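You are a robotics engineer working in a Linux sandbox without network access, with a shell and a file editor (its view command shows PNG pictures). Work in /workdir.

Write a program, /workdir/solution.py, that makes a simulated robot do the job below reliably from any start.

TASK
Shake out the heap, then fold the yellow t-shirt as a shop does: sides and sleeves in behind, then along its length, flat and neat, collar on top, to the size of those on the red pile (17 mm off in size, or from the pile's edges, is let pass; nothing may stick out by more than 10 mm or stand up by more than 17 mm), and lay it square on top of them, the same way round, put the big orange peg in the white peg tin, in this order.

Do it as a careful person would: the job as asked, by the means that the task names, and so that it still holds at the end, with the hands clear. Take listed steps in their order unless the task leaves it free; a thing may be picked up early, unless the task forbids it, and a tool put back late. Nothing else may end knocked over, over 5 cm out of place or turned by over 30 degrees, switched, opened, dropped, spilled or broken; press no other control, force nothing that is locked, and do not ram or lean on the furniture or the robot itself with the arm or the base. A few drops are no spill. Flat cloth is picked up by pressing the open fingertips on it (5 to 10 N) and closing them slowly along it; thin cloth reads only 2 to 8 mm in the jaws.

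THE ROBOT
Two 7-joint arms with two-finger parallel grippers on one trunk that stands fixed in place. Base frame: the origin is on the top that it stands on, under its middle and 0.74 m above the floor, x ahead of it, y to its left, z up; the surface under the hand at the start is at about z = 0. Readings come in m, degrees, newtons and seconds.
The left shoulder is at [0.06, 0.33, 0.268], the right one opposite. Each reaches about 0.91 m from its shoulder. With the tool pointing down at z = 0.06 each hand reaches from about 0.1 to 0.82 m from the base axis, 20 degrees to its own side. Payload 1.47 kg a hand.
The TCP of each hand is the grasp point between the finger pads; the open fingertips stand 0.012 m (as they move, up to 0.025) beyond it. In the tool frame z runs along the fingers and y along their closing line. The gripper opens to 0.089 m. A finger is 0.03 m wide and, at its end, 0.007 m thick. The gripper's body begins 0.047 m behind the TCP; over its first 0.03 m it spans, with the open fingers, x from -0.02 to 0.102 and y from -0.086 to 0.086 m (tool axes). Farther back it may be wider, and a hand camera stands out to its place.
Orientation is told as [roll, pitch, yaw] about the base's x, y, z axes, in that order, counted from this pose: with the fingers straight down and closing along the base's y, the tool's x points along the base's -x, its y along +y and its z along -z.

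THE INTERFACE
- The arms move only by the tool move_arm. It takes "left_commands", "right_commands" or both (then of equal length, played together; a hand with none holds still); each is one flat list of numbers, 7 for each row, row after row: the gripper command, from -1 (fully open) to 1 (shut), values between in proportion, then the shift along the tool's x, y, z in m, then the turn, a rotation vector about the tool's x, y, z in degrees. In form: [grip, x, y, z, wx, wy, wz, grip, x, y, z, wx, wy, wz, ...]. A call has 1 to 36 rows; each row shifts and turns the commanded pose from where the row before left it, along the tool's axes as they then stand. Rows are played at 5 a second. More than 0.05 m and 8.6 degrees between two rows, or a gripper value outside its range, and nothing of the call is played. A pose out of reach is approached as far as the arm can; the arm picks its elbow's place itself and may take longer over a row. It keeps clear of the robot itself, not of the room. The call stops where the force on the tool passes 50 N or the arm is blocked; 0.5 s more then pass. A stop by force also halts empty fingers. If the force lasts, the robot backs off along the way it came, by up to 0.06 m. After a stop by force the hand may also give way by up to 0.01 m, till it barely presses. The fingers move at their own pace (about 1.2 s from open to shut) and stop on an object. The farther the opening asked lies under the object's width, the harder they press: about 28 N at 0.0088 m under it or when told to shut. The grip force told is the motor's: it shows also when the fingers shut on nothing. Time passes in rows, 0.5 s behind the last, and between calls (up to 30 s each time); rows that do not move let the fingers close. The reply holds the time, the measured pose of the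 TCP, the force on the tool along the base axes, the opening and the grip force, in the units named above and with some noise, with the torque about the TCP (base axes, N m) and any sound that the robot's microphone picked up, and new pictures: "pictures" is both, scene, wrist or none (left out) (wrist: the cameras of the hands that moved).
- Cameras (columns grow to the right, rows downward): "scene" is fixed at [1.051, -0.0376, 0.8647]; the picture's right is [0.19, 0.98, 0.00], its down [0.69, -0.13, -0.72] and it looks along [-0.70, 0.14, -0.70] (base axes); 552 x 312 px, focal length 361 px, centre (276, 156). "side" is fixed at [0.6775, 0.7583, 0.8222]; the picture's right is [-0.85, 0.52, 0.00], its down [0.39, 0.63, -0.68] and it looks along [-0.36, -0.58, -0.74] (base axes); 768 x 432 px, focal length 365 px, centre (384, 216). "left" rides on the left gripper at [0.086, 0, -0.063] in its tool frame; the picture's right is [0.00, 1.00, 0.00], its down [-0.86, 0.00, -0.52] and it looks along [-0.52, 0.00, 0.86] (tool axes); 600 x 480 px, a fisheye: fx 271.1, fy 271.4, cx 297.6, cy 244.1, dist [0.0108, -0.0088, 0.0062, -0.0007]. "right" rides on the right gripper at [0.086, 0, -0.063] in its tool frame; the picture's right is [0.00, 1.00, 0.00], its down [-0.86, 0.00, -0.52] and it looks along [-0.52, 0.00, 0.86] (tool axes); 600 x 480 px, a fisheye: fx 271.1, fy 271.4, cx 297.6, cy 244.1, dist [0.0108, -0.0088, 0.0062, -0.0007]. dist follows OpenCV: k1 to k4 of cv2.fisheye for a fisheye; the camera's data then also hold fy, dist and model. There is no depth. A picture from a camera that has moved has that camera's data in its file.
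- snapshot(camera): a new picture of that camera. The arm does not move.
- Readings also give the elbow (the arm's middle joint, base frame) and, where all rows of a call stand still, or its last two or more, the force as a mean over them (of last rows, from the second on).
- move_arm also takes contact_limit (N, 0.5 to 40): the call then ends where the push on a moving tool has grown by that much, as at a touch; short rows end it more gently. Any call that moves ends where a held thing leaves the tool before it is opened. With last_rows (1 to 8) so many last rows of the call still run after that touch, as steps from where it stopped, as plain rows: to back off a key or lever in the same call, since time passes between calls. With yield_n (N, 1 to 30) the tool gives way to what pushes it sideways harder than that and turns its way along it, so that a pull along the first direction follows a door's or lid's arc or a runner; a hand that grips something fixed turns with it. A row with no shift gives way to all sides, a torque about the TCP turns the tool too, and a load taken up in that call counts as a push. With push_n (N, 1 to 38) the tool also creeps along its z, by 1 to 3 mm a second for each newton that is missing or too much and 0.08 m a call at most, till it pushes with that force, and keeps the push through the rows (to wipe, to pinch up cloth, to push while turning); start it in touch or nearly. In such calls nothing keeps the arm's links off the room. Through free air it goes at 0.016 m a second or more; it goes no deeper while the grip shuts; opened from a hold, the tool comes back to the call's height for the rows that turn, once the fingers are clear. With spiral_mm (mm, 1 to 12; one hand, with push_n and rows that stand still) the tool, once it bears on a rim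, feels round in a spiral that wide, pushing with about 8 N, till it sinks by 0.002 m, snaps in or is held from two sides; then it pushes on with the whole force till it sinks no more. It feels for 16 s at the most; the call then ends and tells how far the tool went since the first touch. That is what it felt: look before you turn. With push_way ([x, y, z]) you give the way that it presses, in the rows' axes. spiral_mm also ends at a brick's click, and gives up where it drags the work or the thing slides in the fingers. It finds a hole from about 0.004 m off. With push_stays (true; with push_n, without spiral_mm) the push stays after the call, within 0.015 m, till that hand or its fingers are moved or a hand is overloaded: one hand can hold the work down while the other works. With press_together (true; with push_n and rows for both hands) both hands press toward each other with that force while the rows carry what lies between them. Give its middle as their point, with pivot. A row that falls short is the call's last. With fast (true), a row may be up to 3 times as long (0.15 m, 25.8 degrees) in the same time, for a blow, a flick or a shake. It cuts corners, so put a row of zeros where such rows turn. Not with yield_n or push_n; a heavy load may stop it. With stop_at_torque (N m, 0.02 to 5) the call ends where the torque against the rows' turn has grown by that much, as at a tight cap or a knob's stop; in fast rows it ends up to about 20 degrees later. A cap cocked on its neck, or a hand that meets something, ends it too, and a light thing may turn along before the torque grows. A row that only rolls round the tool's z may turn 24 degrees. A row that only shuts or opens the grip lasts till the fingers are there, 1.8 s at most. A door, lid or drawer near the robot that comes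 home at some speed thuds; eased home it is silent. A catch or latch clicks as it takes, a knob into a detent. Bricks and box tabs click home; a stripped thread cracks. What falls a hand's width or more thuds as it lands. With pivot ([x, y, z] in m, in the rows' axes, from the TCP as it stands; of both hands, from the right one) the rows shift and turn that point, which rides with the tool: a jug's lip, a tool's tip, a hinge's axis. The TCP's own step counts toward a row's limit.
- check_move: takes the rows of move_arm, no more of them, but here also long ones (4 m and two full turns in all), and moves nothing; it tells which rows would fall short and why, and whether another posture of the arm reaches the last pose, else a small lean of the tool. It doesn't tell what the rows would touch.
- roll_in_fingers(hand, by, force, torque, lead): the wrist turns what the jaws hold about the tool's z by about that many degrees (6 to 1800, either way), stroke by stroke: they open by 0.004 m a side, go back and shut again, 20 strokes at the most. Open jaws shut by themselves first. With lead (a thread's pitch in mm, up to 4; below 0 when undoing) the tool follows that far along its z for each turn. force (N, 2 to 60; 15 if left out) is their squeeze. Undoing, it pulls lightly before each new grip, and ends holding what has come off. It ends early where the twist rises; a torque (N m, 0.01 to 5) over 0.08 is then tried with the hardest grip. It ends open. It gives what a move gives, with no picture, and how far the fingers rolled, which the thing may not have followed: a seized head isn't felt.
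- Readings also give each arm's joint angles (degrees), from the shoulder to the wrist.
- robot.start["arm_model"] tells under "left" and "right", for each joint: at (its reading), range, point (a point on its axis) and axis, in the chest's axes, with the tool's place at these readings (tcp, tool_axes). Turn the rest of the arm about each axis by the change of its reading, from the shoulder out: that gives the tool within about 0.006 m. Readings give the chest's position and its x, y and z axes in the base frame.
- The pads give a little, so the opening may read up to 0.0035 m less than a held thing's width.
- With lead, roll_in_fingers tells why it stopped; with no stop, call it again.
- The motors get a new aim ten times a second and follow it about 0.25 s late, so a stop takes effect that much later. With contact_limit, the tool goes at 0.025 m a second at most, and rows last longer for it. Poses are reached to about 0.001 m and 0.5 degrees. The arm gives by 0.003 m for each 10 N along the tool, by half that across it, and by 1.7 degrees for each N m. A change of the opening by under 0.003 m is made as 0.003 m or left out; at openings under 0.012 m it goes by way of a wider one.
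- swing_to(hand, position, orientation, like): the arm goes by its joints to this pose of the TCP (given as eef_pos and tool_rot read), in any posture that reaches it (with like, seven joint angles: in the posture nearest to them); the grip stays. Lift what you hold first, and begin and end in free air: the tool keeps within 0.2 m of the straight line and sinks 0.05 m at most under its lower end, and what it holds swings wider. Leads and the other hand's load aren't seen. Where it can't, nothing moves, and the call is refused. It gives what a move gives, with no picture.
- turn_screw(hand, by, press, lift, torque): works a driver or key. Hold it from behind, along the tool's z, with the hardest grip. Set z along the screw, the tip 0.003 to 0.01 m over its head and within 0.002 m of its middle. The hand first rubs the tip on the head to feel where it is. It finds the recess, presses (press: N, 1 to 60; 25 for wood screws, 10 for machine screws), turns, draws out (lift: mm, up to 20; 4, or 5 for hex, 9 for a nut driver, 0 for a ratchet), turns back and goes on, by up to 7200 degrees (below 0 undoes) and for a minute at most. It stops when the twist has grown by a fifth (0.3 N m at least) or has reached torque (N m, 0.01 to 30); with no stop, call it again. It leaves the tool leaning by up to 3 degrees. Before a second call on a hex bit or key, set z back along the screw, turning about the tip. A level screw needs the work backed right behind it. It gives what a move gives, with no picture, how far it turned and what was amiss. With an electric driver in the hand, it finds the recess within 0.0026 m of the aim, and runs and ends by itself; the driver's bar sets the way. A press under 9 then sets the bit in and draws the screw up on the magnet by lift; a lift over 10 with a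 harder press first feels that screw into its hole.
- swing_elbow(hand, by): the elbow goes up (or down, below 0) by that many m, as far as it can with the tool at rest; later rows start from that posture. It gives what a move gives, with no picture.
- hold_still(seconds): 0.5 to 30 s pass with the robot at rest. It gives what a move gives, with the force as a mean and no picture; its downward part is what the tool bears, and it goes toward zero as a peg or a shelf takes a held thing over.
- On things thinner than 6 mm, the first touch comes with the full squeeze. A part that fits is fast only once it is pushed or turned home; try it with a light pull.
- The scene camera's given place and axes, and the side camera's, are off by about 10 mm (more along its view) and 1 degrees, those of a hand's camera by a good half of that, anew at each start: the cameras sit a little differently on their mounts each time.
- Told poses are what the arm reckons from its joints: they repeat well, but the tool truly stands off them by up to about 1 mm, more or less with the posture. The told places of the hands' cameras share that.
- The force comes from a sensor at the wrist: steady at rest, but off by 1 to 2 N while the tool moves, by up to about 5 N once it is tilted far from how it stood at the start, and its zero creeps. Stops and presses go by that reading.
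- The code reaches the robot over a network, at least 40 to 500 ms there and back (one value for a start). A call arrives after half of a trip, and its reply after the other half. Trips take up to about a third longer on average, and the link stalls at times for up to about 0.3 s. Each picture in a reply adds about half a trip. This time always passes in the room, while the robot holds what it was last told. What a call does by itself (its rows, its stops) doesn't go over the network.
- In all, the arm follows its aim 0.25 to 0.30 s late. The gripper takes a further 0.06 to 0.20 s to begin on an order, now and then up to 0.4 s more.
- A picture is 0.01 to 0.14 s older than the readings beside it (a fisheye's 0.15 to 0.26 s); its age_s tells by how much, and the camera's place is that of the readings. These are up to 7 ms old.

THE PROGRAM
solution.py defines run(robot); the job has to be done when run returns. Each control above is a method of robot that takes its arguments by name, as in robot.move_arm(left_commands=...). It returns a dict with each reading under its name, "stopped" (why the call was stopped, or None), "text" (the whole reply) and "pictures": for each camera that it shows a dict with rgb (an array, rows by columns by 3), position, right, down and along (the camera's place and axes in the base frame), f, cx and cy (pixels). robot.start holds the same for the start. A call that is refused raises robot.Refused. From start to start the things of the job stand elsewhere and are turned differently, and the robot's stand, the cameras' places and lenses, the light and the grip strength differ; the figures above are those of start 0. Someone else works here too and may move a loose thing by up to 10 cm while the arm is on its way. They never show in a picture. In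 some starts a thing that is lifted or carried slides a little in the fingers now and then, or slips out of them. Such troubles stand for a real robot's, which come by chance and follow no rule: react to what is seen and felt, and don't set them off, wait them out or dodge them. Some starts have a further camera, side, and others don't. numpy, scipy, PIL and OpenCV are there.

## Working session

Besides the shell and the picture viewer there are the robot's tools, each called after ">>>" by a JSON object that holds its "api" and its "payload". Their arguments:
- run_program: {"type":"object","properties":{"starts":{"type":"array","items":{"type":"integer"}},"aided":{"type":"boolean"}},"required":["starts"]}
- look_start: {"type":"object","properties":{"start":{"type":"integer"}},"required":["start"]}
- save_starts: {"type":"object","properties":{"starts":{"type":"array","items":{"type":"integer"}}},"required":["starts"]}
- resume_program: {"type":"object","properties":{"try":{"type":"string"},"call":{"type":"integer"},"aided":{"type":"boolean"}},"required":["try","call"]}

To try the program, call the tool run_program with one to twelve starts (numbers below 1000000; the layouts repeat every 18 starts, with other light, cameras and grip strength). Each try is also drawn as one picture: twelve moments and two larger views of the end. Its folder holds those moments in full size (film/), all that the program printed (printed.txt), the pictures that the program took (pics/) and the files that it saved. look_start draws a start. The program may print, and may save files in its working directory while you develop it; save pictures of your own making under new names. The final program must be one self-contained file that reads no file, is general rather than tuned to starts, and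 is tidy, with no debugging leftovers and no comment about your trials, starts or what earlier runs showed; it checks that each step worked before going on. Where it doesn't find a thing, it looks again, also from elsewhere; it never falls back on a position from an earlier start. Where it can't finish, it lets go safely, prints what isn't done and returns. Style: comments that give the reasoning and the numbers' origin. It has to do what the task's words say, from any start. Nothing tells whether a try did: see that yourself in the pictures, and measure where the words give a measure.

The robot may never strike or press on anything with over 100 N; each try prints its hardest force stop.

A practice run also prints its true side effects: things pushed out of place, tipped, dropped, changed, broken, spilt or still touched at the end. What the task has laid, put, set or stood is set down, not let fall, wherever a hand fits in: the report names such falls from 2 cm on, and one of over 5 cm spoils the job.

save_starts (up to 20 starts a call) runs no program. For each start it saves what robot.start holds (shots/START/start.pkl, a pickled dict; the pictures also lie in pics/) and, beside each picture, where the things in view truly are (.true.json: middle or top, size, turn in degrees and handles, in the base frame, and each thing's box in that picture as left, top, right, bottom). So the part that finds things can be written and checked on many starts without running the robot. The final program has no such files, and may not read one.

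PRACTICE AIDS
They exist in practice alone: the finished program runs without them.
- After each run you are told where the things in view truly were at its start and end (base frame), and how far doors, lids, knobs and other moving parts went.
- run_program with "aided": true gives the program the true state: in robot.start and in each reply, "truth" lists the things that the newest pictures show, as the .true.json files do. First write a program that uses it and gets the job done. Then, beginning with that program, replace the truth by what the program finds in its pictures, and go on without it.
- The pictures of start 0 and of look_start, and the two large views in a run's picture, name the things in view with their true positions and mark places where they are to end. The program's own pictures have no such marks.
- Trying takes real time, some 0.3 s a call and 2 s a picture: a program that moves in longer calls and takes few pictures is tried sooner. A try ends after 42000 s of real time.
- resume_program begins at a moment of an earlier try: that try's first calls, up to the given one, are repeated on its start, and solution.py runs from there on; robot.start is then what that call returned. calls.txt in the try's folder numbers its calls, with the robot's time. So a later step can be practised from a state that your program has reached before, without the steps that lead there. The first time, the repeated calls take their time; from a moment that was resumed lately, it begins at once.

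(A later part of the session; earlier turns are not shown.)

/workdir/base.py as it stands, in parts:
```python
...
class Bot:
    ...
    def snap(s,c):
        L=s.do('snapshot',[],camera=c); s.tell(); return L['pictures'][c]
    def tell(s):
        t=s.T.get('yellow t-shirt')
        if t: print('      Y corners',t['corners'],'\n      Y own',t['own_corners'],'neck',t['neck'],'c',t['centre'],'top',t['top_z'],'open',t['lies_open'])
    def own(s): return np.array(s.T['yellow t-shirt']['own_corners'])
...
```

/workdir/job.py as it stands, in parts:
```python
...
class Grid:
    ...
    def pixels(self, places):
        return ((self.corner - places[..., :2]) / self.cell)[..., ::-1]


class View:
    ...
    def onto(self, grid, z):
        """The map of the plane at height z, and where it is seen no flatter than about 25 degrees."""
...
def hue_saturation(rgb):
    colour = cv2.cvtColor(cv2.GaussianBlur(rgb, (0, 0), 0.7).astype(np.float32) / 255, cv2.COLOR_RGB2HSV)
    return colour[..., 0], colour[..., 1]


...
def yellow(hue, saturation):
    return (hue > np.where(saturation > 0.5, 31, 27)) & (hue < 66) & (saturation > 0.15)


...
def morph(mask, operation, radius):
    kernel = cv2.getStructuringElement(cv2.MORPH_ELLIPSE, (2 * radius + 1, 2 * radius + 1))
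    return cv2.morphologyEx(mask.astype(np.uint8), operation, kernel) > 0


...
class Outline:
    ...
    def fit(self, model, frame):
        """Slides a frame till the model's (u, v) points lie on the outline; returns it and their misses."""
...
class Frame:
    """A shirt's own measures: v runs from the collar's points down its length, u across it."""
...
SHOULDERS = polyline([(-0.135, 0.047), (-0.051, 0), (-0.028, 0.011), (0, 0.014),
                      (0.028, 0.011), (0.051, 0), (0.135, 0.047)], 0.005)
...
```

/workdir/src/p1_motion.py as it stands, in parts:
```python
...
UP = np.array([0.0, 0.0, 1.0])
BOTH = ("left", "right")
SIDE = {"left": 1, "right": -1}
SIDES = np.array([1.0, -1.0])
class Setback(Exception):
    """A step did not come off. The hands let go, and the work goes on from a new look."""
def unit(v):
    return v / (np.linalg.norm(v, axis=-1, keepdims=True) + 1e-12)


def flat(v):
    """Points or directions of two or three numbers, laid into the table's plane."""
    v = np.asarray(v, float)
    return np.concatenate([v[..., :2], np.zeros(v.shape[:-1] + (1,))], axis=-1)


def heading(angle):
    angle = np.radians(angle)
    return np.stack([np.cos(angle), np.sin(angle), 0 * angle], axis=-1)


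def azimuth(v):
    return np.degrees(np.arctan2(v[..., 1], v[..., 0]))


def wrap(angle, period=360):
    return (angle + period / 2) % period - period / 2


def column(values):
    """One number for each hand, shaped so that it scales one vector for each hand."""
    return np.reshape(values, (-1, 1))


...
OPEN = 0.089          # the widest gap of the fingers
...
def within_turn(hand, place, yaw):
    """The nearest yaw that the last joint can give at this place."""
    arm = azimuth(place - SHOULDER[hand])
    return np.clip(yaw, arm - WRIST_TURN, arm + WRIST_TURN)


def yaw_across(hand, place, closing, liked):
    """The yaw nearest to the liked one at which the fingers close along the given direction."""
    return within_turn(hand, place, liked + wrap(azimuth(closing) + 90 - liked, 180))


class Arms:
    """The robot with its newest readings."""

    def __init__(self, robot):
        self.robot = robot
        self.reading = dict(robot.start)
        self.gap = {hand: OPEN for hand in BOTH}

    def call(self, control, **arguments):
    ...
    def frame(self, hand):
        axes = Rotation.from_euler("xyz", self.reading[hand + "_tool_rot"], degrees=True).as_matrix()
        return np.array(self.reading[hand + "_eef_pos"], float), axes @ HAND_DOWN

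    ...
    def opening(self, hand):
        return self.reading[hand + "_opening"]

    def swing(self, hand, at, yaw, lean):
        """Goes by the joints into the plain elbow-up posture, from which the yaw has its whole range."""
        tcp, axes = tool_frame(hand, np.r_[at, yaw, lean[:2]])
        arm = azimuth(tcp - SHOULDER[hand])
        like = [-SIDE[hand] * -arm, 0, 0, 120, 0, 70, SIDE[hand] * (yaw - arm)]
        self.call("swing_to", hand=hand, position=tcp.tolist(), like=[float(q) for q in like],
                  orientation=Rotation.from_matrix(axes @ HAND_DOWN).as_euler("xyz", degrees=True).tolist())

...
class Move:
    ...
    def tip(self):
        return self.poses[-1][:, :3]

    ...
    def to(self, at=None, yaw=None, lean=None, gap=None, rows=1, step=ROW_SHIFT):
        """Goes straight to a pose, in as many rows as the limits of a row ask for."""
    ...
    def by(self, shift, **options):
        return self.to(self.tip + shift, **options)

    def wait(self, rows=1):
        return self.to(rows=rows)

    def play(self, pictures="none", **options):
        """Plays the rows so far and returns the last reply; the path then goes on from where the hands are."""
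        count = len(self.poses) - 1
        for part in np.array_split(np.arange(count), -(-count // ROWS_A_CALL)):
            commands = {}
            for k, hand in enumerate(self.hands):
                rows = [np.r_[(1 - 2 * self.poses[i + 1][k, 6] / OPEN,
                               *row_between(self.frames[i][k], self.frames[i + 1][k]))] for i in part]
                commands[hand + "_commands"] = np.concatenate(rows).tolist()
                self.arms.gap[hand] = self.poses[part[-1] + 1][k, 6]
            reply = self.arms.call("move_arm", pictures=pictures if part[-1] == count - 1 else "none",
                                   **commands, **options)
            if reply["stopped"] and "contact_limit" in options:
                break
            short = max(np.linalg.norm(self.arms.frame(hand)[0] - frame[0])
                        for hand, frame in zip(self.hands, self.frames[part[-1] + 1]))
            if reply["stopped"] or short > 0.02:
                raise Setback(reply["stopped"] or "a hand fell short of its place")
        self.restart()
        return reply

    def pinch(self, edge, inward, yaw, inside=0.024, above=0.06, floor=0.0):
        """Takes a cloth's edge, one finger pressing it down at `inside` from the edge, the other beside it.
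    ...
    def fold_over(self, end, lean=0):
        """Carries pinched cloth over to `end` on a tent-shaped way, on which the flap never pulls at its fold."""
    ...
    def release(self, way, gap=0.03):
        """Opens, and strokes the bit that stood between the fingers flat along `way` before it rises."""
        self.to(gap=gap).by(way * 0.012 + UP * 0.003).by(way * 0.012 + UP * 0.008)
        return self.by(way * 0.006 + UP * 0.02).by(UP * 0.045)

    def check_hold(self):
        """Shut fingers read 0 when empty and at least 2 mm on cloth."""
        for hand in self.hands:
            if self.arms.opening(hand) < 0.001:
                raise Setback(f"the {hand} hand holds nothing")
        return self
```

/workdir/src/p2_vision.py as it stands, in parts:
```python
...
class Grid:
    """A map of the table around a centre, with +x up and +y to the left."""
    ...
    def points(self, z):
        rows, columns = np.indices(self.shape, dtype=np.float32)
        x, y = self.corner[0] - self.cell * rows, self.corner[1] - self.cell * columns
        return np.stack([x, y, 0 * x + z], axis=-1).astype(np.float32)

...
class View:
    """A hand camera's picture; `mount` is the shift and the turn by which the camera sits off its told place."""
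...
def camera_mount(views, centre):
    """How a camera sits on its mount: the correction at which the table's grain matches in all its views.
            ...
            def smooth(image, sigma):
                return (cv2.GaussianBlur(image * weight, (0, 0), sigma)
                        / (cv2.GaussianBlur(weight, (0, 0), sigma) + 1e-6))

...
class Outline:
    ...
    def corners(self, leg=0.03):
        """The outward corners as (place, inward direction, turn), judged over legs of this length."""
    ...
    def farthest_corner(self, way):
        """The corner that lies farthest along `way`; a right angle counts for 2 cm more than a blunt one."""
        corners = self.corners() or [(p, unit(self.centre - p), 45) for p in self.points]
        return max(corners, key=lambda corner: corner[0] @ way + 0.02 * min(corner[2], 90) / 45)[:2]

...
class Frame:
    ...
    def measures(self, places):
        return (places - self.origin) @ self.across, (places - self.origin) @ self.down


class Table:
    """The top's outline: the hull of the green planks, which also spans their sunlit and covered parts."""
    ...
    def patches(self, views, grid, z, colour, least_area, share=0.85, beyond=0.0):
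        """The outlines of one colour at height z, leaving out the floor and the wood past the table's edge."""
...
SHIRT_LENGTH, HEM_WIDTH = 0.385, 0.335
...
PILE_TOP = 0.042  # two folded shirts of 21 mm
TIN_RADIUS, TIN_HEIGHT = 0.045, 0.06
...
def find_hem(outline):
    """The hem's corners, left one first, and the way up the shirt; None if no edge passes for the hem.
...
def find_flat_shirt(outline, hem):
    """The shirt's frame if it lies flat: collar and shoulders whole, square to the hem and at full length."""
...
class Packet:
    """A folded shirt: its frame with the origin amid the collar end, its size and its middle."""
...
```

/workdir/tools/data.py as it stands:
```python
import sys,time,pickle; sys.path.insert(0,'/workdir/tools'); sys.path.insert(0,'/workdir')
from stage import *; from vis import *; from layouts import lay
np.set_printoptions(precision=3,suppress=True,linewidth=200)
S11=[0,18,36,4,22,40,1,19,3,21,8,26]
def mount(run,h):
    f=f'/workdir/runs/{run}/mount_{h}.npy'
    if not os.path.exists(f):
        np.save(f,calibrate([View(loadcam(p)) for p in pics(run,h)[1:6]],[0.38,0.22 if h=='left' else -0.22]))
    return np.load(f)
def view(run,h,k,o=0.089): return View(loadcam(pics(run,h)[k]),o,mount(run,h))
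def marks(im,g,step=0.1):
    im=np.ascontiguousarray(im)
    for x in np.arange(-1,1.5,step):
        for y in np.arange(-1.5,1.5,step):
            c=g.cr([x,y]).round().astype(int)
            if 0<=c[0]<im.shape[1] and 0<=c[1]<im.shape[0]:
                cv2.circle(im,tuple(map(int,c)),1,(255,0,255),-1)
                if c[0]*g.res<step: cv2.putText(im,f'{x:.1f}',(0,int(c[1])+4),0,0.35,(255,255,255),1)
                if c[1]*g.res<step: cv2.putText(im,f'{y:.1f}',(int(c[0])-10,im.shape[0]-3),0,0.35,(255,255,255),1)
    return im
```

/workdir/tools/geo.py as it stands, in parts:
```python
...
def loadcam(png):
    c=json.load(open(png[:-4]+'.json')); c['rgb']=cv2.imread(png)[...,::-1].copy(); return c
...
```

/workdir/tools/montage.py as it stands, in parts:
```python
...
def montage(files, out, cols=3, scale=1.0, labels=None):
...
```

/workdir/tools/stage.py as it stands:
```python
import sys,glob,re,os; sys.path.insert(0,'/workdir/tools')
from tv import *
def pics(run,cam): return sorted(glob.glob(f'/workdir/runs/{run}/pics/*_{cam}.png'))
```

```bash
cd /workdir/src && sed -i 's/like = \[-SIDE\[hand\] \* -arm, 0, 0, 120, 0, 70, SIDE\[hand\] \* (yaw - arm)\]/like = [-SIDE[hand] * arm, -25, 0, 130, 0, 85, SIDE[hand] * (yaw - arm)]/' p1_motion.py && python - <<'E'
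import re
s=open('p1_motion.py').read()
a=s.index('def yaw_across'); b=s.index('class Arms')
open('p1_motion.py','w').write(s[:a]+s[b:])
E
cat > p3_job.py <<'E'

# ---------------------------------------------------------------------------------------------------------
# The job.
# ---------------------------------------------------------------------------------------------------------

LEFTWARD = np.array([0.0, 1.0, 0.0])
PAIR = column(SIDES) * LEFTWARD  # from a point midway between the hands to the left one and to the right one
STRIP_YAW = 0
FOLD_LEAN = 0
LENGTH_FOLD = "hem"
CARRY_INSIDE = 0.04


class Job:
    def __init__(self, robot):
        self.arms = Arms(robot)
        self.mount = {hand: np.zeros(6) for hand in BOTH}
        self.table = None
        self.lane = 0.0  # the y of the free strip of table on which the shirt is worked
        self.last_seen = {}

    # ----- looking -----

    def look(self, move):
        """Plays a move and takes a picture with each of its hands; two still rows let the pictures catch up."""
        pictures = move.wait(2).play(pictures="wrist")["pictures"]
        return [View(pictures.get(hand) or self.arms.call("snapshot", camera=hand)["pictures"][hand],
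                     self.arms.opening(hand), self.mount[hand]) for hand in move.hands]

    def survey(self):
        """Turns both cameras round above the table, to calibrate them and to see where things are."""
        # Yaw, lean toward the camera's side, and place of the left hand; the right one mirrors it.
        tour = ((140, 10, (0.36, 0.28, 0.275)), (90, 20, (0.36, 0.29, 0.275)), (0, 20, (0.33, 0.28, 0.275)),
                (-80, 10, (0.36, 0.28, 0.215)), (45, 15, (0.41, 0.20, 0.18)))
        views = []
        for yaw, lean, place in tour:
            places, yaws = np.array(place) * [[1, 1, 1], [1, -1, 1]], SIDES * yaw
            if not views:
                for k in (1, 0):
                    self.arms.swing(BOTH[k], places[k], yaws[k], lean * heading(yaws[k]))
            views.append(self.look(self.arms.move(*BOTH).to(places, yaws, lean * heading(yaws), OPEN)))
        self.take_stock(views)

    def take_stock(self, pairs):
        views = []
        for hand, own in zip(BOTH, zip(*pairs)):
            self.mount[hand] = camera_mount(own, [0.38, 0.22 * SIDE[hand]])
            views += [View(view.picture, view.opening, self.mount[hand]) for view in own]
        self.table = Table(views)
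        grid = Grid([0.4, 0.0], np.array([0.4, 0.9]), 0.002)
        for name, colour, z in (("shirt", yellow, 0.02), ("pile", red, PILE_TOP)):
            for outline in self.table.patches(views, grid, z, colour, 0.008, share=0.6)[:1]:
                self.last_seen[name] = outline.centre
        peg, tin = find_peg(views, grid, self.table), find_tin(views, grid, self.table)
        others = [o.points for o in self.table.patches(views, grid, 0.02, not_table, 0.002, 0.7, -0.01)]
        if peg is not None:
            self.last_seen["peg"] = peg[0]
            others.append(peg[0] + 0.02 * PAIR)
        if tin is not None:
            self.last_seen["tin"] = tin
            others.append(tin + TIN_RADIUS * PAIR)
        # The shirt needs 0.24 m to either side. Both hands reach best in the middle, so the lane keeps near it.
        taken = np.concatenate(others + [self.table.corners])
        taken = taken[(taken[:, 0] > 0.15)][:, 1]
        lanes = np.arange(-0.2, 0.2, 0.005)
        room = np.abs(taken - lanes[:, None]).min(axis=1)
        self.lane = lanes[np.argmax(np.minimum(room, 0.245) - 0.1 * np.abs(lanes))]

    def alone(self, hand):
        """A move for one hand, after the other has gone out of the way."""
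        other = BOTH[hand == "left"]
        side = SIDE[other]
        aside = np.array([0.36, side * max(side * self.lane + 0.33, 0.3), 0.26])
        move = self.arms.move(other)
        if np.linalg.norm(move.tip - aside) > 0.03:
            move.to(aside, 90 * side, 0 * UP, OPEN).play()
        return self.arms.move(hand)

    def views_of(self, spot):
        """Two views from above a spot: by both hands over the lane, else one after the other by the nearer hand."""
        spot = np.array([np.clip(spot[0], 0.24, self.table.far_edge - 0.17), spot[1], 0.26])
        if abs(spot[1] - self.lane) < 0.13:
            return self.look(self.arms.move(*BOTH).to(spot + 0.13 * PAIR, 90 * SIDES, 12 * PAIR, OPEN))
        hand = BOTH[int(spot[1] < self.lane)]
        outward = SIDE[hand] * LEFTWARD
        move = self.alone(hand)
        # The camera looks 31 degrees inward from the fingers, so this lean has it look nearly straight down.
        return (self.look(move.to(spot - 0.02 * outward, 90 * SIDE[hand], 22 * outward, OPEN))
                + self.look(move.to(spot - 0.09 * outward + [0.03, 0, -0.04], lean=30 * outward)))

    def search(self, name, find):
        """Finds a thing where it was last seen, or else anywhere on the table, and measures it from right above.

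        `find` takes the views and a map round their spot, and gives the thing's place and its measures, or None.
        """
        sweep = [np.array([x, y, 0.0]) for y in (0.5, 0.25, 0.0, -0.25, -0.5) for x in (0.3, 0.5)]
        for spot in [self.last_seen.get(name, sweep[4])] + sweep:
            for _ in range(3):
                found = find(self.views_of(spot), Grid(spot, np.array([0.36, 0.42]), 0.0015))
                if found is None:
                    break
                self.last_seen[name] = found[0]
                if np.linalg.norm(flat(found[0] - spot)) < 0.13:
                    return found[1]
                spot = found[0]
        raise Setback(f"the {name} is not in sight")

    def find_patch(self, name, colour, z):
        def find(views, grid):
            found = self.table.patches(views, grid, z, colour, 0.008, beyond=-0.004)
            return (found[0].centre, found[0]) if found else None
        return self.search(name, find)

    def find_shirt(self, z=0.004):
        return self.find_patch("shirt", yellow, z)

    # ----- handling -----

    def yaw_for(self, hand, place, closing, liked):
        """A yaw at which the fingers close about along `closing`, with the camera short of the table's far edge."""
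        exact = wrap(azimuth(closing) + 90, 180) + np.array([-180, 0, 180])
        yaws = within_turn(hand, place, exact)
        too_far = place[0] + 0.12 * heading(yaws)[:, 0] > self.table.far_edge
        return yaws[np.argmin(np.abs(yaws - exact) + 0.1 * np.abs(yaws - liked) + 100 * too_far)]

    def take(self, move, edges, inward, liked, **options):
        """Pinches the edges, lifts them a little and makes sure that they came along."""
        edges, inward = np.broadcast_arrays(np.atleast_2d(edges), inward)
        yaws = [self.yaw_for(*one) for one in zip(move.hands, edges, inward, np.resize(liked, len(edges)))]
        move.pinch(edges, inward, yaws, **options).by(UP * 0.006).play()
        return move.check_hold()

    def let_go(self):
        """Sets down in the lane what is held, opens and lifts the hands."""
        holding = [hand for hand in BOTH if self.arms.gap[hand] < 0.02 and self.arms.opening(hand) > 0.001]
        if holding:
            move = self.arms.move(*holding)
            if move.tip[:, 2].max() > 0.04:
                shift = flat(np.array([0.38, self.lane, 0]) - move.tip.mean(axis=0))
                move.by(shift + UP * max(0, 0.15 - move.tip[:, 2].min())).to(flat(move.tip) + UP * 0.06).play()
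                move.to(flat(move.tip) + UP * 0.003).play(contact_limit=4)
        move = self.arms.move(*BOTH)
        move.to(gap=np.maximum(move.poses[0][:, 6], 0.035))
        move.to(flat(move.tip) + UP * np.maximum(move.tip[:, 2:], 0.18)).play()

    # ----- shaking out -----

    def pull_taut(self, move, x, z, most):
        """Lifts what both hands hold and parts them till it pulls; returns half of the span that just holds it."""
        half = np.linalg.norm(move.tip[0] - move.tip[1]) / 2
        middle = np.array([x, self.lane, z])
        if half < most - 0.012:
            move.to(middle + (half - 0.003) * PAIR).play()
            move.to(middle + most * PAIR, step=0.005).play(contact_limit=2)
            # The stop comes a quarter of a second late, which is 6 mm for each hand.
            half = np.linalg.norm(move.check_hold().tip[0] - move.tip[1]) / 2 - 0.006
        move.to(middle + half * PAIR)
        return half

    def shake(self, outline, way):
        """Lifts the shirt by one corner, shakes it, and lays it across the lane with its lowest part at the right."""
        corner, inward = outline.farthest_corner(way)
        move = self.take(self.alone("left"), corner, inward, 0, inside=0.035, above=0.15)
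        start = self.lane - 0.2
        move.by([-0.03, 0, 0.24]).to([0.42, self.lane + 0.08, 0.53], STRIP_YAW).play()
        for _ in range(2):
            move.by([0, -0.04, -0.07], step=0.09).wait().by([0, 0.04, 0.07], step=0.09).wait()
        move.play(fast=True)
        move.to([0.40, start, 0.52]).wait(2).to([0.40, start + 0.03, 0.42])
        move.to([0.41, start + 0.25, 0.195]).to([0.42, start + 0.43, 0.085]).play()
        self.last_seen["shirt"] = np.array([0.4, self.lane, 0])
        move.check_hold()

    def take_other_end(self, way):
        """The right hand takes the corner that hung lowest: the other sleeve, or the hem's corner on that side."""
        move = self.arms.move("right")
        spot = np.array([0.40, self.lane - 0.2, 0.19])
        views = self.look(move.to(spot, -90, -15 * LEFTWARD, OPEN))
        found = self.table.patches(views, Grid(spot, 0.3, 0.0015), 0.005, yellow, 0.004)
        if not found:
            raise Setback("the shirt's end is not in sight")
        self.take(move, *found[0].farthest_corner(way), -20, inside=0.03)

    def lay_by_ends(self):
        """Stretches the shirt between the hands and drags it onto the table, so the hem trails toward the robot."""
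        move = self.arms.move(*BOTH)
        move.by(UP * 0.03).to(move.tip.mean(axis=0) * [1, 1, 0] + UP * 0.15 + (move.tip - move.tip.mean(axis=0))
                              * [1, 1, 0], [STRIP_YAW, -STRIP_YAW])
        half = self.pull_taut(move, 0.28, 0.33, 0.23)
        for x, z in ((0.24, 0.31), (0.26, 0.24), (0.46, 0.045), (0.52, 0.012)):
            move.to(np.array([x, self.lane, z]) + half * PAIR)
        move.wait().release(PAIR).play()

    def lay_by_hem(self, corners, inward):
        """Hangs the shirt by its hem, so that the collar falls open, and lays it down with the collar farthest."""
        edges = corners - 0.018 * column(SIDES) * unit(corners[0] - corners[1])
        move = self.take(self.arms.move(*BOTH), edges, inward, 90 * SIDES)
        hang = SHIRT_LENGTH - 0.024
        collar = min(0.585, self.table.far_edge - 0.015)
        half = np.linalg.norm(edges[0] - edges[1]) / 2
        move.to(np.array([0.40, self.lane, 0.19]) + half * PAIR, 90 * SIDES)
        # Touching down 4 cm too far out has the whole shirt dragged by that much, which draws it smooth.
        half = self.pull_taut(move, collar + 0.04, hang + 0.05, HEM_WIDTH / 2 - 0.012)
        move.wait(2)
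        for x, z in ((collar + 0.035, hang), (collar - hang + 0.075, 0.04)):
            move.to(np.array([x, self.lane, z]) + half * PAIR)
        move.to(np.array([collar - hang, self.lane, 0.006]) + half * PAIR, step=0.03)
        move.wait().release(heading(180)).play()
        self.last_seen["shirt"] = np.array([collar - 0.19, self.lane, 0])

    def spread(self):
        """Shakes the shirt out till it lies flat on its front, collar farthest; returns its frame and outline."""
        by_hem = shakes = 0
        just_shaken = False
        for _ in range(16):
            try:
                outline = self.find_shirt()
                hem = find_hem(outline)
                shirt = hem and find_flat_shirt(outline, hem)
                if shirt and by_hem:
                    return shirt, outline
                if hem and by_hem < 3:
                    by_hem += 1
                    self.lay_by_hem(*hem)
                elif just_shaken and np.ptp(outline.points[:, 0]) > 0.21:
                    # It lies spread between a sleeve and the hem; the other sleeve is the near corner at the right.
                    just_shaken = False
                    ends = [outline.farthest_corner(heading(angle)) for angle in (70, -140)]
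                    self.take(self.arms.move(*BOTH), *map(np.array, zip(*ends)), 0, inside=0.03)
                    self.lay_by_ends()
                else:
                    in_lane = abs(outline.centre[1] - self.lane) < 0.2
                    self.shake(outline, heading(70 if in_lane else -65))
                    by_hem, shakes = 0, shakes + 1
                    self.take_other_end(heading(-105 if shakes % 2 else -75))
                    self.lay_by_ends()
                    just_shaken = True
            except Setback as setback:
                print(f"Trying again, since {setback}.")
                self.let_go()
        raise Setback("the shirt would not lie flat")

    # ----- folding -----

    def fold_side(self, shirt, outline, side, line):
        """Folds one side and its sleeve onto the back, so that the fold's outer edge comes to lie at u = line."""
        u, v = shirt.measures(outline.points)
        hem_v = np.max(v[np.abs(side * u - 0.13) < 0.01])
        hem = shirt.place(side * np.max(side * u[np.abs(v - hem_v + 0.02) < 0.008]), hem_v - 0.018)
        sleeve = outline.points[np.argmax(np.where((v > 0.09) & (v < 0.17), side * u - 0.2 * v, -1))]
        # The hand of that side takes the hem; the other one reaches past it to the sleeve.
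        edges = np.array([hem, sleeve] if side > 0 else [sleeve, hem])
        inward = -side * shirt.across
        move = self.arms.move(*BOTH)
        ready = edges + UP * 0.14
        ready[int(side > 0), 1] = self.lane - side * 0.08
        self.take(move.to(ready, 0, 0 * UP), edges, inward, 0, inside=0.026)
        # The bend takes up 8 mm more cloth than a sharp crease would.
        u, v = shirt.measures(move.tip)
        move.fold_over(shirt.place(2 * line + side * 0.008 - u, v) + UP * 0.012, FOLD_LEAN).release(inward).play()

    def fold_length(self, shirt, outline, middle, length):
        u, v = shirt.measures(outline.points)
        across = middle + 0.062 * SIDES * np.sign(shirt.across[1])
        move = self.arms.move(*BOTH)
        if LENGTH_FOLD == "hem":
            edges = shirt.place(across, np.array([np.max(v[np.abs(u - a) < 0.012]) for a in across]))
            self.take(move, edges, -shirt.down, 90 * SIDES, floor=0.001)
            u, v = shirt.measures(move.tip)
            move.fold_over(shirt.place(u, 2 * length + 0.016 - v) + UP * 0.022, FOLD_LEAN)
            move.release(-shirt.down).play()
            self.last_seen["shirt"] = shirt.place(middle, length / 2)
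            return shirt.down
        across = middle + 0.072 * SIDES * np.sign(shirt.across[1])
        edges = shirt.place(across, np.array([np.min(v[np.abs(u - a) < 0.005]) for a in across]))
        self.take(move, edges, shirt.down, 90 * SIDES, inside=0.036, floor=0.001)
        u, v = shirt.measures(move.tip)
        move.fold_over(shirt.place(u, 2 * (length - 0.016) + 0.016 - v) + UP * 0.016, FOLD_LEAN / 2)
        move.release(shirt.down, 0.04).play()
        self.last_seen["shirt"] = shirt.place(middle, 1.5 * length)
        return -shirt.down

    def fold(self, shirt, outline, pile):
        width, length = pile.width + 0.006, pile.length
        self.fold_side(shirt, outline, 1, width / 2)
        outline = self.find_shirt(0.006)
        u, v = shirt.measures(outline.points)
        first = np.median(u[(u > 0) & (v > 0.06) & (v < 0.34)])
        self.fold_side(shirt, outline, -1, first - width)
        outline = self.find_shirt(0.006)
        u, v = shirt.measures(outline.points)
        body = (v > 0.06) & (v < 0.34)
        middle = (np.median(u[body & (u > 0)]) + np.median(u[body & (u < 0)])) / 2
        down = self.fold_length(shirt, outline, middle, length + v.min())
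        return Packet(self.find_shirt(0.012), down)

    # ----- stacking -----

    def find_pile(self):
        return Packet(self.find_patch("pile", red, PILE_TOP - 0.005))

    def stack(self, packet):
        """Hangs the packet by the middle of its fold, turns it half round and lays it on the pile, collar first."""
        pile = self.find_pile()
        move = self.alone("left")
        edge, inward = packet.frame.place(0, packet.length), -packet.frame.down
        move.to(edge + UP * 0.18, -90, 0 * UP)
        self.take(move, edge, inward, -90, inside=CARRY_INSIDE, floor=0.003)
        turn = 180 + wrap(azimuth(pile.frame.down) - azimuth(inward), 180)
        hang = packet.length - CARRY_INSIDE / 2
        start, yaw = flat(move.tip), move.yaw + turn
        move.to(start + inward * 0.03 + UP * 0.06).to(start + inward * 0.15 + UP * (hang - 0.02))
        move.to(start + inward * 0.16 + UP * (hang + 0.08)).play()
        end = pile.frame.place(0, pile.length - CARRY_INSIDE + 0.008) + UP * PILE_TOP
        ahead = -pile.frame.down
        move.to(end + ahead * (hang + 0.03) + UP * (hang + 0.04), yaw).wait(2).play()
        move.check_hold().to(end + ahead * (hang + 0.02) + UP * hang)
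        move.to(end + ahead * 0.06 + UP * 0.04, step=0.035).to(end + UP * 0.012, step=0.02)
        move.wait().release(-ahead, CARRY_INSIDE).play()
        self.last_seen["shirt"] = pile.centre
        return pile, Packet(self.find_shirt(PILE_TOP + 0.012), pile.frame.down)

    # ----- the peg -----

    def find_peg(self):
        def find(views, grid):
            peg = find_peg(views, grid, self.table)
            return peg and (peg[0], peg)
        return self.search("peg", find)

    def find_tin(self):
        def find(views, grid):
            tin = find_tin(views, grid, self.table)
            return None if tin is None else (tin, tin)
        return self.search("tin", find)

    def put_peg_away(self):
        tin = self.find_tin()
        peg, axis = self.find_peg()
        hand = BOTH[int(tin[1] < 0)]
        move = self.alone(hand)
        yaw = self.yaw_for(hand, peg, np.cross(axis, UP), 0)
        views = self.look(move.to(peg + UP * 0.11, yaw, 0 * UP, 0.045))
        peg, axis = find_peg(views, Grid(peg, 0.2, 0.001), self.table)
        move.to(peg + UP * 0.035, self.yaw_for(hand, peg, np.cross(axis, UP), yaw)).to(peg + UP * 0.003, rows=2)
        move.wait().to(gap=0.008).wait().by(UP * 0.12).play()
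        views = self.look(move.to(tin + UP * 0.12))
        tin = find_tin(views, Grid(tin, 0.2, 0.001), self.table)
        move.to(tin + UP * 0.065).play()
        move.to(tin + UP * 0.006).play(contact_limit=4)
        self.look(move.to(gap=0.028).by(UP * 0.12))


def run(robot):
    job = Job(robot)
    job.survey()
    pile = job.find_pile()
    job.stack(job.fold(*job.spread(), pile))
    job.put_peg_away()
E
cat > /workdir/tools/build.sh <<'E'
#!/bin/sh
# build.sh [dev suffix]: job.py from the parts; solution.py = job.py (+ dev suffix)
cd /workdir; cat src/p1_motion.py src/p2_vision.py src/p3_job.py > job.py
if [ -n "$1" ]; then cat job.py src/dev.py $1 > solution.py; fi
E
chmod +x /workdir/tools/build.sh; cd /workdir; tools/build.sh; cat > /tmp/t1.py <<'E'
import sys; sys.path.insert(0,'/workdir/tools')
from data import *
import job as J, time
class R: start={}
ims=[];lab=[]
for s in S11:
    run=f'011_start{s}'; j=J.Job(R); t=time.time()
    pairs=[[J.View(loadcam(pics(run,h)[k]),0.089,np.zeros(6)) for h in J.BOTH] for k in range(1,6)]
    j.take_stock(pairs); T=lay(s%18)
    e=lambda n,k:((j.last_seen[n][:2]-T[k]['centre'][:2])*1000).round() if n in j.last_seen and k in T else (n in j.last_seen)
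    print(s,'lane %.3f xe %.3f'%(j.lane,j.table.far_edge),j.table.corners[:,1].round(2),'shirt',e('shirt','yellow t-shirt'),'pile',e('pile','folded red t-shirt'),'peg',e('peg','big orange peg'),'tin',e('tin','white peg tin'),'%.1fs'%(time.time()-t), np.abs(j.mount['left']-mount(run,'left')).max().round(4))
    pickle.dump((j.table,j.mount,j.lane),open(f'runs/{run}/stock.pkl','wb'))
E
python /tmp/t1.py
```

```text
0 lane 0.000 xe 0.682 [ 0.68 -0.52 -0.52  0.68] shirt [14. 12.] pile [ 1. -3.] peg [-1.  2.] tin [0. 1.] 3.3s 0.0
18 lane 0.000 xe 0.686 [ 0.69 -0.52 -0.52  0.69] shirt [19.  8.] pile [ 4. -3.] peg [ 2. -1.] tin [2. 1.] 3.1s 0.0
36 lane 0.000 xe 0.685 [ 0.69 -0.53 -0.53  0.69] shirt [15. 10.] pile [ 1. -3.] peg [ 0. -2.] tin [ 2. -1.] 3.2s 0.0001
4 lane 0.000 xe 0.730 [ 0.68 -0.53 -0.52  0.68] shirt [ 46. -87.] pile [-2. -7.] peg [-0. -0.] tin [0. 0.] 3.0s 0.0001
22 lane 0.000 xe 0.734 [ 0.69 -0.52 -0.52  0.69] shirt [23. -2.] pile [ 0. -3.] peg [ 0. -1.] tin [0. 2.] 3.2s 0.0
40 lane 0.000 xe 0.735 [ 0.68 -0.53 -0.53  0.68] shirt [17. 21.] pile [-2. -5.] peg [-1.  0.] tin [0. 0.] 3.1s 0.0001
1 lane 0.010 xe 0.734 [ 0.68 -0.52 -0.52  0.68] shirt [13.  9.] pile [-5. -9.] peg [ 1. -3.] tin [2. 0.] 3.2s 0.0002
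19 lane 0.015 xe 0.734 [ 0.68 -0.53 -0.53  0.68] shirt [14.  6.] pile [-4. -7.] peg [0. 0.] tin [0. 0.] 3.3s 0.0
3 lane 0.050 xe 0.734 [ 0.73 -0.47 -0.47  0.73] shirt [17.  7.] pile [-1. -7.] peg [ 2. -1.] tin [1. 1.] 3.3s 0.0
21 lane 0.050 xe 0.735 [ 0.74 -0.48 -0.48  0.74] shirt [20.  6.] pile [-3. -7.] peg [-1. -2.] tin [ 1. -1.] 3.2s 0.0001
8 lane -0.030 xe 0.738 [ 0.54 -0.68 -0.68  0.54] shirt [22. 11.] pile [-1.  1.] peg [1. 0.] tin [0. 0.] 3.3s 0.0003
26 lane -0.030 xe 0.738 [ 0.54 -0.68 -0.68  0.54] shirt [15.  1.] pile [-2.  0.] peg [ 0. -1.] tin [2. 0.] 3.2s 0.0001
```

```bash
cd /workdir; cat > /tmp/t2.py <<'E'
import sys; sys.path.insert(0,'/workdir/tools')
from data import *
import job as J, time
ims=[];lab=[]
def draw(im,g,P,col,r=1):
    for p in np.atleast_2d(P): cv2.circle(im,tuple(g.pixels(p).round().astype(int).tolist()),r,col,-1)
for s in [0,18,36,4,22,40,3,21,8,26]:
    run=f'011_start{s}'; table,mt,lane=pickle.load(open(f'runs/{run}/stock.pkl','rb'))
    for k in (-3,-2,-1):
        vs=[J.View(loadcam(pics(run,h)[k]),0.089,mt[h]) for h in J.BOTH]
        c=(vs[0].at+vs[1].at)/2; g=J.Grid([0.42,c[1]],np.array([0.26,0.27]),0.002)
        o=table.patches(vs,g,0.004,J.yellow,0.008,beyond=-0.004)
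        im=vs[0].onto(g,0.004)[0].copy()
        if not o: continue
        o=o[0]; draw(im,g,o.points,(0,0,255),0)
        hem=J.find_hem(o); sh=hem and J.find_flat_shirt(o,hem); t=''
        for cc in o.corners(): draw(im,g,cc[0],(0,255,255),2)
        if hem:
            draw(im,g,hem[0],(255,0,0),4); m=hem[0].mean(0)
            top,miss=o.fit(J.SHOULDERS,J.Frame(m+hem[1]*J.SHIRT_LENGTH,-hem[1])); draw(im,g,top.place(*J.SHOULDERS.T),(255,0,255),1)
            t='w%.0f L%.0f m%.1f/%.0f'%(1000*np.linalg.norm(hem[0][0]-hem[0][1]),1000*np.linalg.norm(m-top.origin),miss.mean()*1000,miss.max()*1000)
        ims.append(im[...,::-1]); lab.append(f'{s} {k} {"FLAT" if sh else ""} {t}')
montage(ims,'view/a.png',6,1.0,lab)
for s in S11:
    run=f'011_start{s}'; table,mt,lane=pickle.load(open(f'runs/{run}/stock.pkl','rb')); T=lay(s%18)
    v=J.View(loadcam(pics(run,'left')[6]),0.089,mt['left']); c=T['yellow t-shirt']['centre']; g=J.Grid(c,0.3,0.0015)
    o=table.patches([v],g,0.004,J.yellow,0.008,beyond=-0.004)[0]; p,d=o.farthest_corner(J.heading(-65))
    print(s,'heap corner',((p-T['yellow t-shirt']['own_corners'][2])*1000).round()[:2],J.azimuth(d).round(),end=' | ')
    vs=[J.View(loadcam(pics(run,'left')[k]),0.089,mt['left']) for k in (1,2,3)]; P=T['folded red t-shirt']; g=J.Grid(P['centre'],0.3,0.0015)
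    pk=J.Packet(table.patches(vs,g,0.037,J.red,0.008,beyond=0.02)[0])
    print('pile',((pk.centre-P['centre'])*1000).round()[:2],'ang %.1f'%J.wrap(J.azimuth(-pk.frame.down)-P['yaw']-90),'%.3f x %.3f out %.3f'%(pk.width,pk.length,pk.sticks_out))
E
python /tmp/t2.py
```

```text
0 heap corner [ 45. -15.] 109.0 | pile [-0. -0.] ang 0.8 0.174 x 0.213 out 0.005
18 heap corner [ 48. -17.] 132.0 | pile [3. 1.] ang 0.4 0.177 x 0.215 out 0.005
36 heap corner [  8. -24.] 95.0 | pile [ 0. -0.] ang 0.5 0.176 x 0.215 out 0.005
4 heap corner [ -2. -19.] 76.0 | pile [-2. -2.] ang 0.1 0.174 x 0.212 out 0.006
22 heap corner [109.  26.] 104.0 | pile [0. 1.] ang -0.7 0.177 x 0.214 out 0.005
40 heap corner [ -4. -19.] 72.0 | pile [-2. -1.] ang -0.2 0.176 x 0.213 out 0.005
1 heap corner [  2. -21.] 90.0 | pile [-9. -6.] ang -179.9 0.178 x 0.209 out 0.008
19 heap corner [  2. -21.] 84.0 | pile [-3. -3.] ang -0.0 0.176 x 0.216 out 0.006
3 heap corner [ -3. -18.] 75.0 | pile [-0. -2.] ang -1.3 0.182 x 0.214 out 0.007
21 heap corner [ -2. -18.] 78.0 | pile [-2. -3.] ang -1.4 0.182 x 0.215 out 0.007
8 heap corner [  4. -24.] 82.0 | pile [0. 1.] ang 0.8 0.176 x 0.217 out 0.003
26 heap corner [73. 32.] 173.0 | pile [-1.  1.] ang 0.4 0.177 x 0.215 out 0.002
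```

View /workdir/view/a.png

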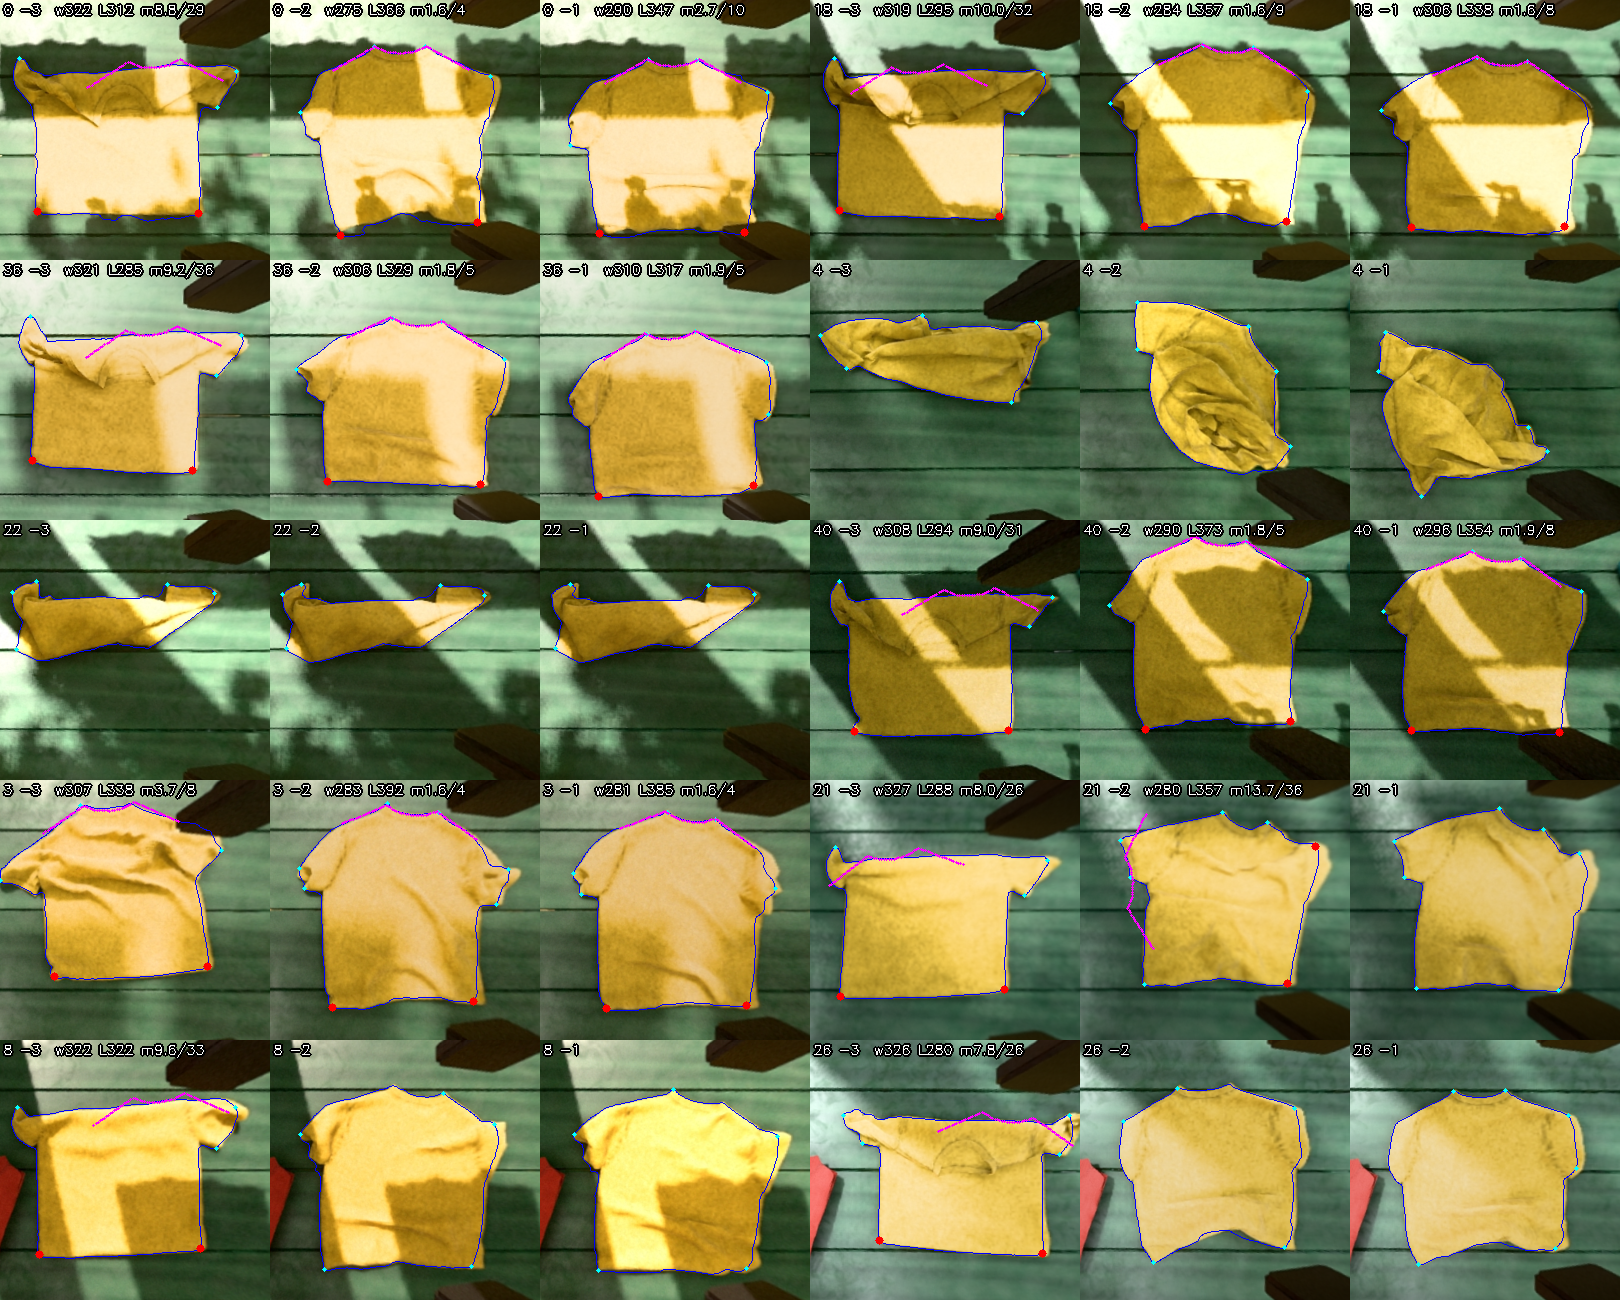

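```bash
cd /workdir; cat > /tmp/t3.py <<'E'
import sys; sys.path.insert(0,'/workdir/tools')
from data import *
import job as J, time
ims=[];lab=[]
def draw(im,g,P,col,r=1):
    for p in np.atleast_2d(P): cv2.circle(im,tuple(g.pixels(p).round().astype(int).tolist()),r,col,-1)
for s in [0,18,22,26,1,19]:
    run=f'011_start{s}'; table,mt,lane=pickle.load(open(f'runs/{run}/stock.pkl','rb')); T=lay(s%18)
    if s not in (1,19):
        v=J.View(loadcam(pics(run,'left')[6]),0.089,mt['left']); c=T['yellow t-shirt']['centre']; g=J.Grid(c,0.2,0.001)
        o=table.patches([v],g,0.004,J.yellow,0.008,beyond=-0.004)[0]; im=v.onto(g,0.004)[0].copy()
        h,sat=J.hue_saturation(im); m=J.yellow(h,sat)
        for q in ((150,300),(100,330),(130,360),(60,300)): print(s,q,im[q],h[q].round(),sat[q].round(2))
    else:
        vs=[J.View(loadcam(pics(run,'left')[k]),0.089,mt['left']) for k in (1,2,3)]; P=T['folded red t-shirt']; g=J.Grid(P['centre'],0.2,0.001)
        o=table.patches(vs,g,0.037,J.red,0.008,beyond=0.02)[0]; im=vs[1].onto(g,0.037)[0].copy()
    draw(im,g,o.points,(0,0,255),1)
    for cc in o.corners(): draw(im,g,cc[0],(0,255,255),3)
    ims.append(im[...,::-1]); lab.append(str(s))
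montage(ims,'view/a.png',3,1.0,lab)
E
python /tmp/t3.py
```

```text
0 (150, 300) [99 83 20] 48.0 0.82
0 (100, 330) [215 232 194] 87.0 0.16
0 (130, 360) [107 122  93] 91.0 0.22
0 (60, 300) [118  58   0] 30.0 1.0
18 (150, 300) [81 54  2] 39.0 0.96
18 (100, 330) [54 61 38] 81.0 0.38
18 (130, 360) [55 68 49] 101.0 0.28
18 (60, 300) [93 44  4] 27.0 0.97
22 (150, 300) [120  89   9] 43.0 0.93
22 (100, 330) [50 63 39] 93.0 0.38
22 (130, 360) [40 55 33] 101.0 0.4
22 (60, 300) [114  88  53] 34.0 0.54
26 (150, 300) [232 200 105] 45.0 0.55
26 (100, 330) [46 69 56] 146.0 0.33
26 (130, 360) [59 79 66] 138.0 0.25
26 (60, 300) [20 42 22] 125.0 0.52
```

View /workdir/view/a.png

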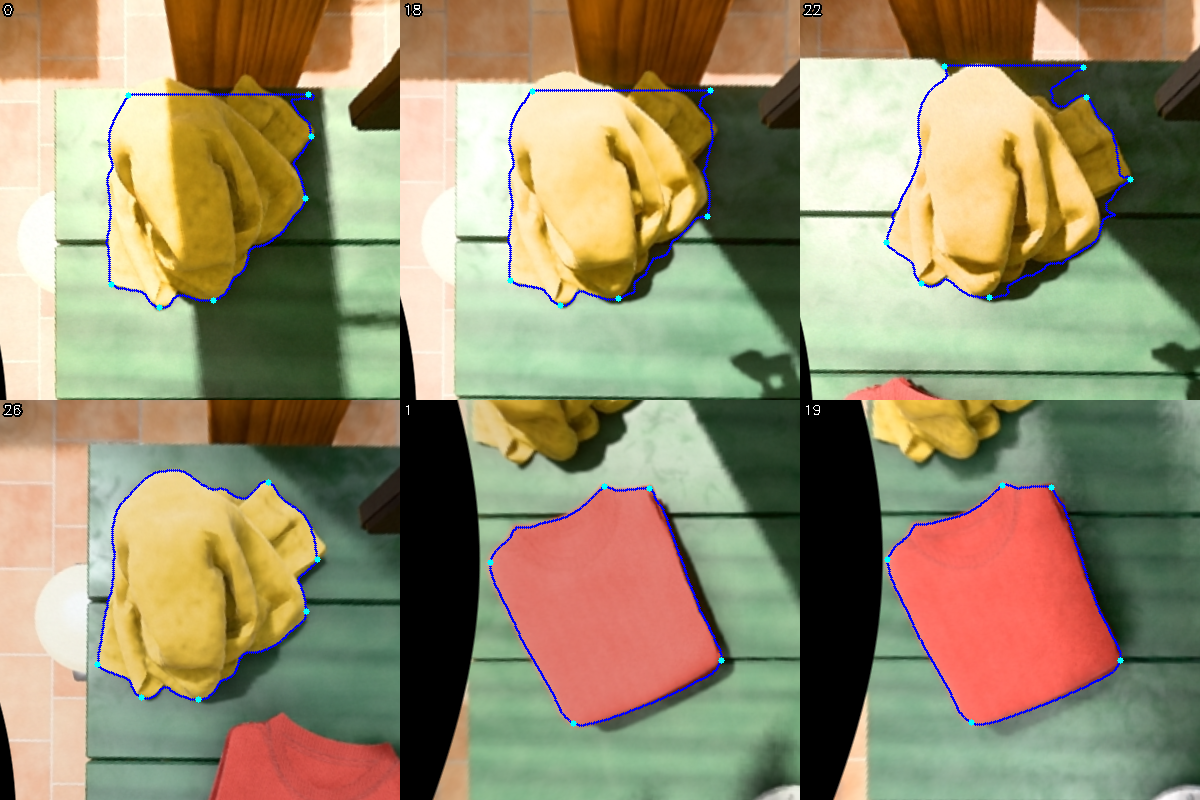

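```bash
cd /workdir; cat > /tmp/t4.py <<'E'
import sys; sys.path.insert(0,'/workdir/tools')
from data import *
import job as J, time
X=[];Y=[]
fs=[f for s in S11 for h in J.BOTH for f in pics(f'011_start{s}',h)[-3:]]+[pics(f'011_start{s}','left')[6] for s in S11]+glob.glob('shots/*/pics/*left.png')+glob.glob('runs/005*/pics/*left.png')[::3]
for f in fs:
    rgb=cv2.imread(f)[...,::-1].copy(); c=cv2.cvtColor(cv2.GaussianBlur(rgb,(0,0),0.7).astype(np.float32)/255,cv2.COLOR_RGB2HSV)
    m=(c[...,0]>33)&(c[...,0]<62)&(c[...,1]>0.15); m=J.morph(m,cv2.MORPH_CLOSE,2); m=J.morph(m,cv2.MORPH_ERODE,9)
    n,l,st,_=cv2.connectedComponentsWithStats(m.astype(np.uint8))
    if n<2: continue
    k=1+st[1:,4].argmax()
    if st[k,4]<1500: continue
    x=c[l==k]
    if np.percentile(x[:,0],80)<37: continue
    X.append(x[::5])
print(len(X)); X=np.concatenate(X)
for a in np.arange(0.1,1.01,0.1):
    k=(X[:,2]>a-0.1)&(X[:,2]<=a+1e-6)
    if k.sum()>20: print('%.1f'%a,k.sum(),'sat',np.percentile(X[k,1],[0.1,1,5,50]).round(2),'hue',np.percentile(X[k,0],[0.1,1,50,99,99.9]).round())
E
python /tmp/t4.py
```

```text
125
0.1 8462 sat [0.39 0.5  0.62 0.88] hue [15. 22. 40. 60. 65.]
0.2 20070 sat [0.23 0.31 0.49 0.85] hue [26. 30. 39. 52. 61.]
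0.3 9409 sat [0.14 0.2  0.27 0.89] hue [29. 31. 37. 55. 60.]
0.4 19778 sat [0.16 0.22 0.41 0.85] hue [31. 33. 36. 55. 60.]
0.5 35593 sat [0.15 0.17 0.21 0.67] hue [32. 33. 42. 55. 62.]
0.6 66741 sat [0.15 0.16 0.2  0.85] hue [32. 33. 44. 51. 58.]
0.7 52214 sat [0.15 0.17 0.19 0.83] hue [32. 33. 44. 48. 54.]
0.8 51391 sat [0.16 0.21 0.24 0.79] hue [32. 33. 44. 47. 49.]
0.9 76164 sat [0.17 0.22 0.34 0.66] hue [35. 37. 43. 47. 48.]
1.0 165125 sat [0.16 0.2  0.26 0.47] hue [36. 37. 43. 60. 61.]
```

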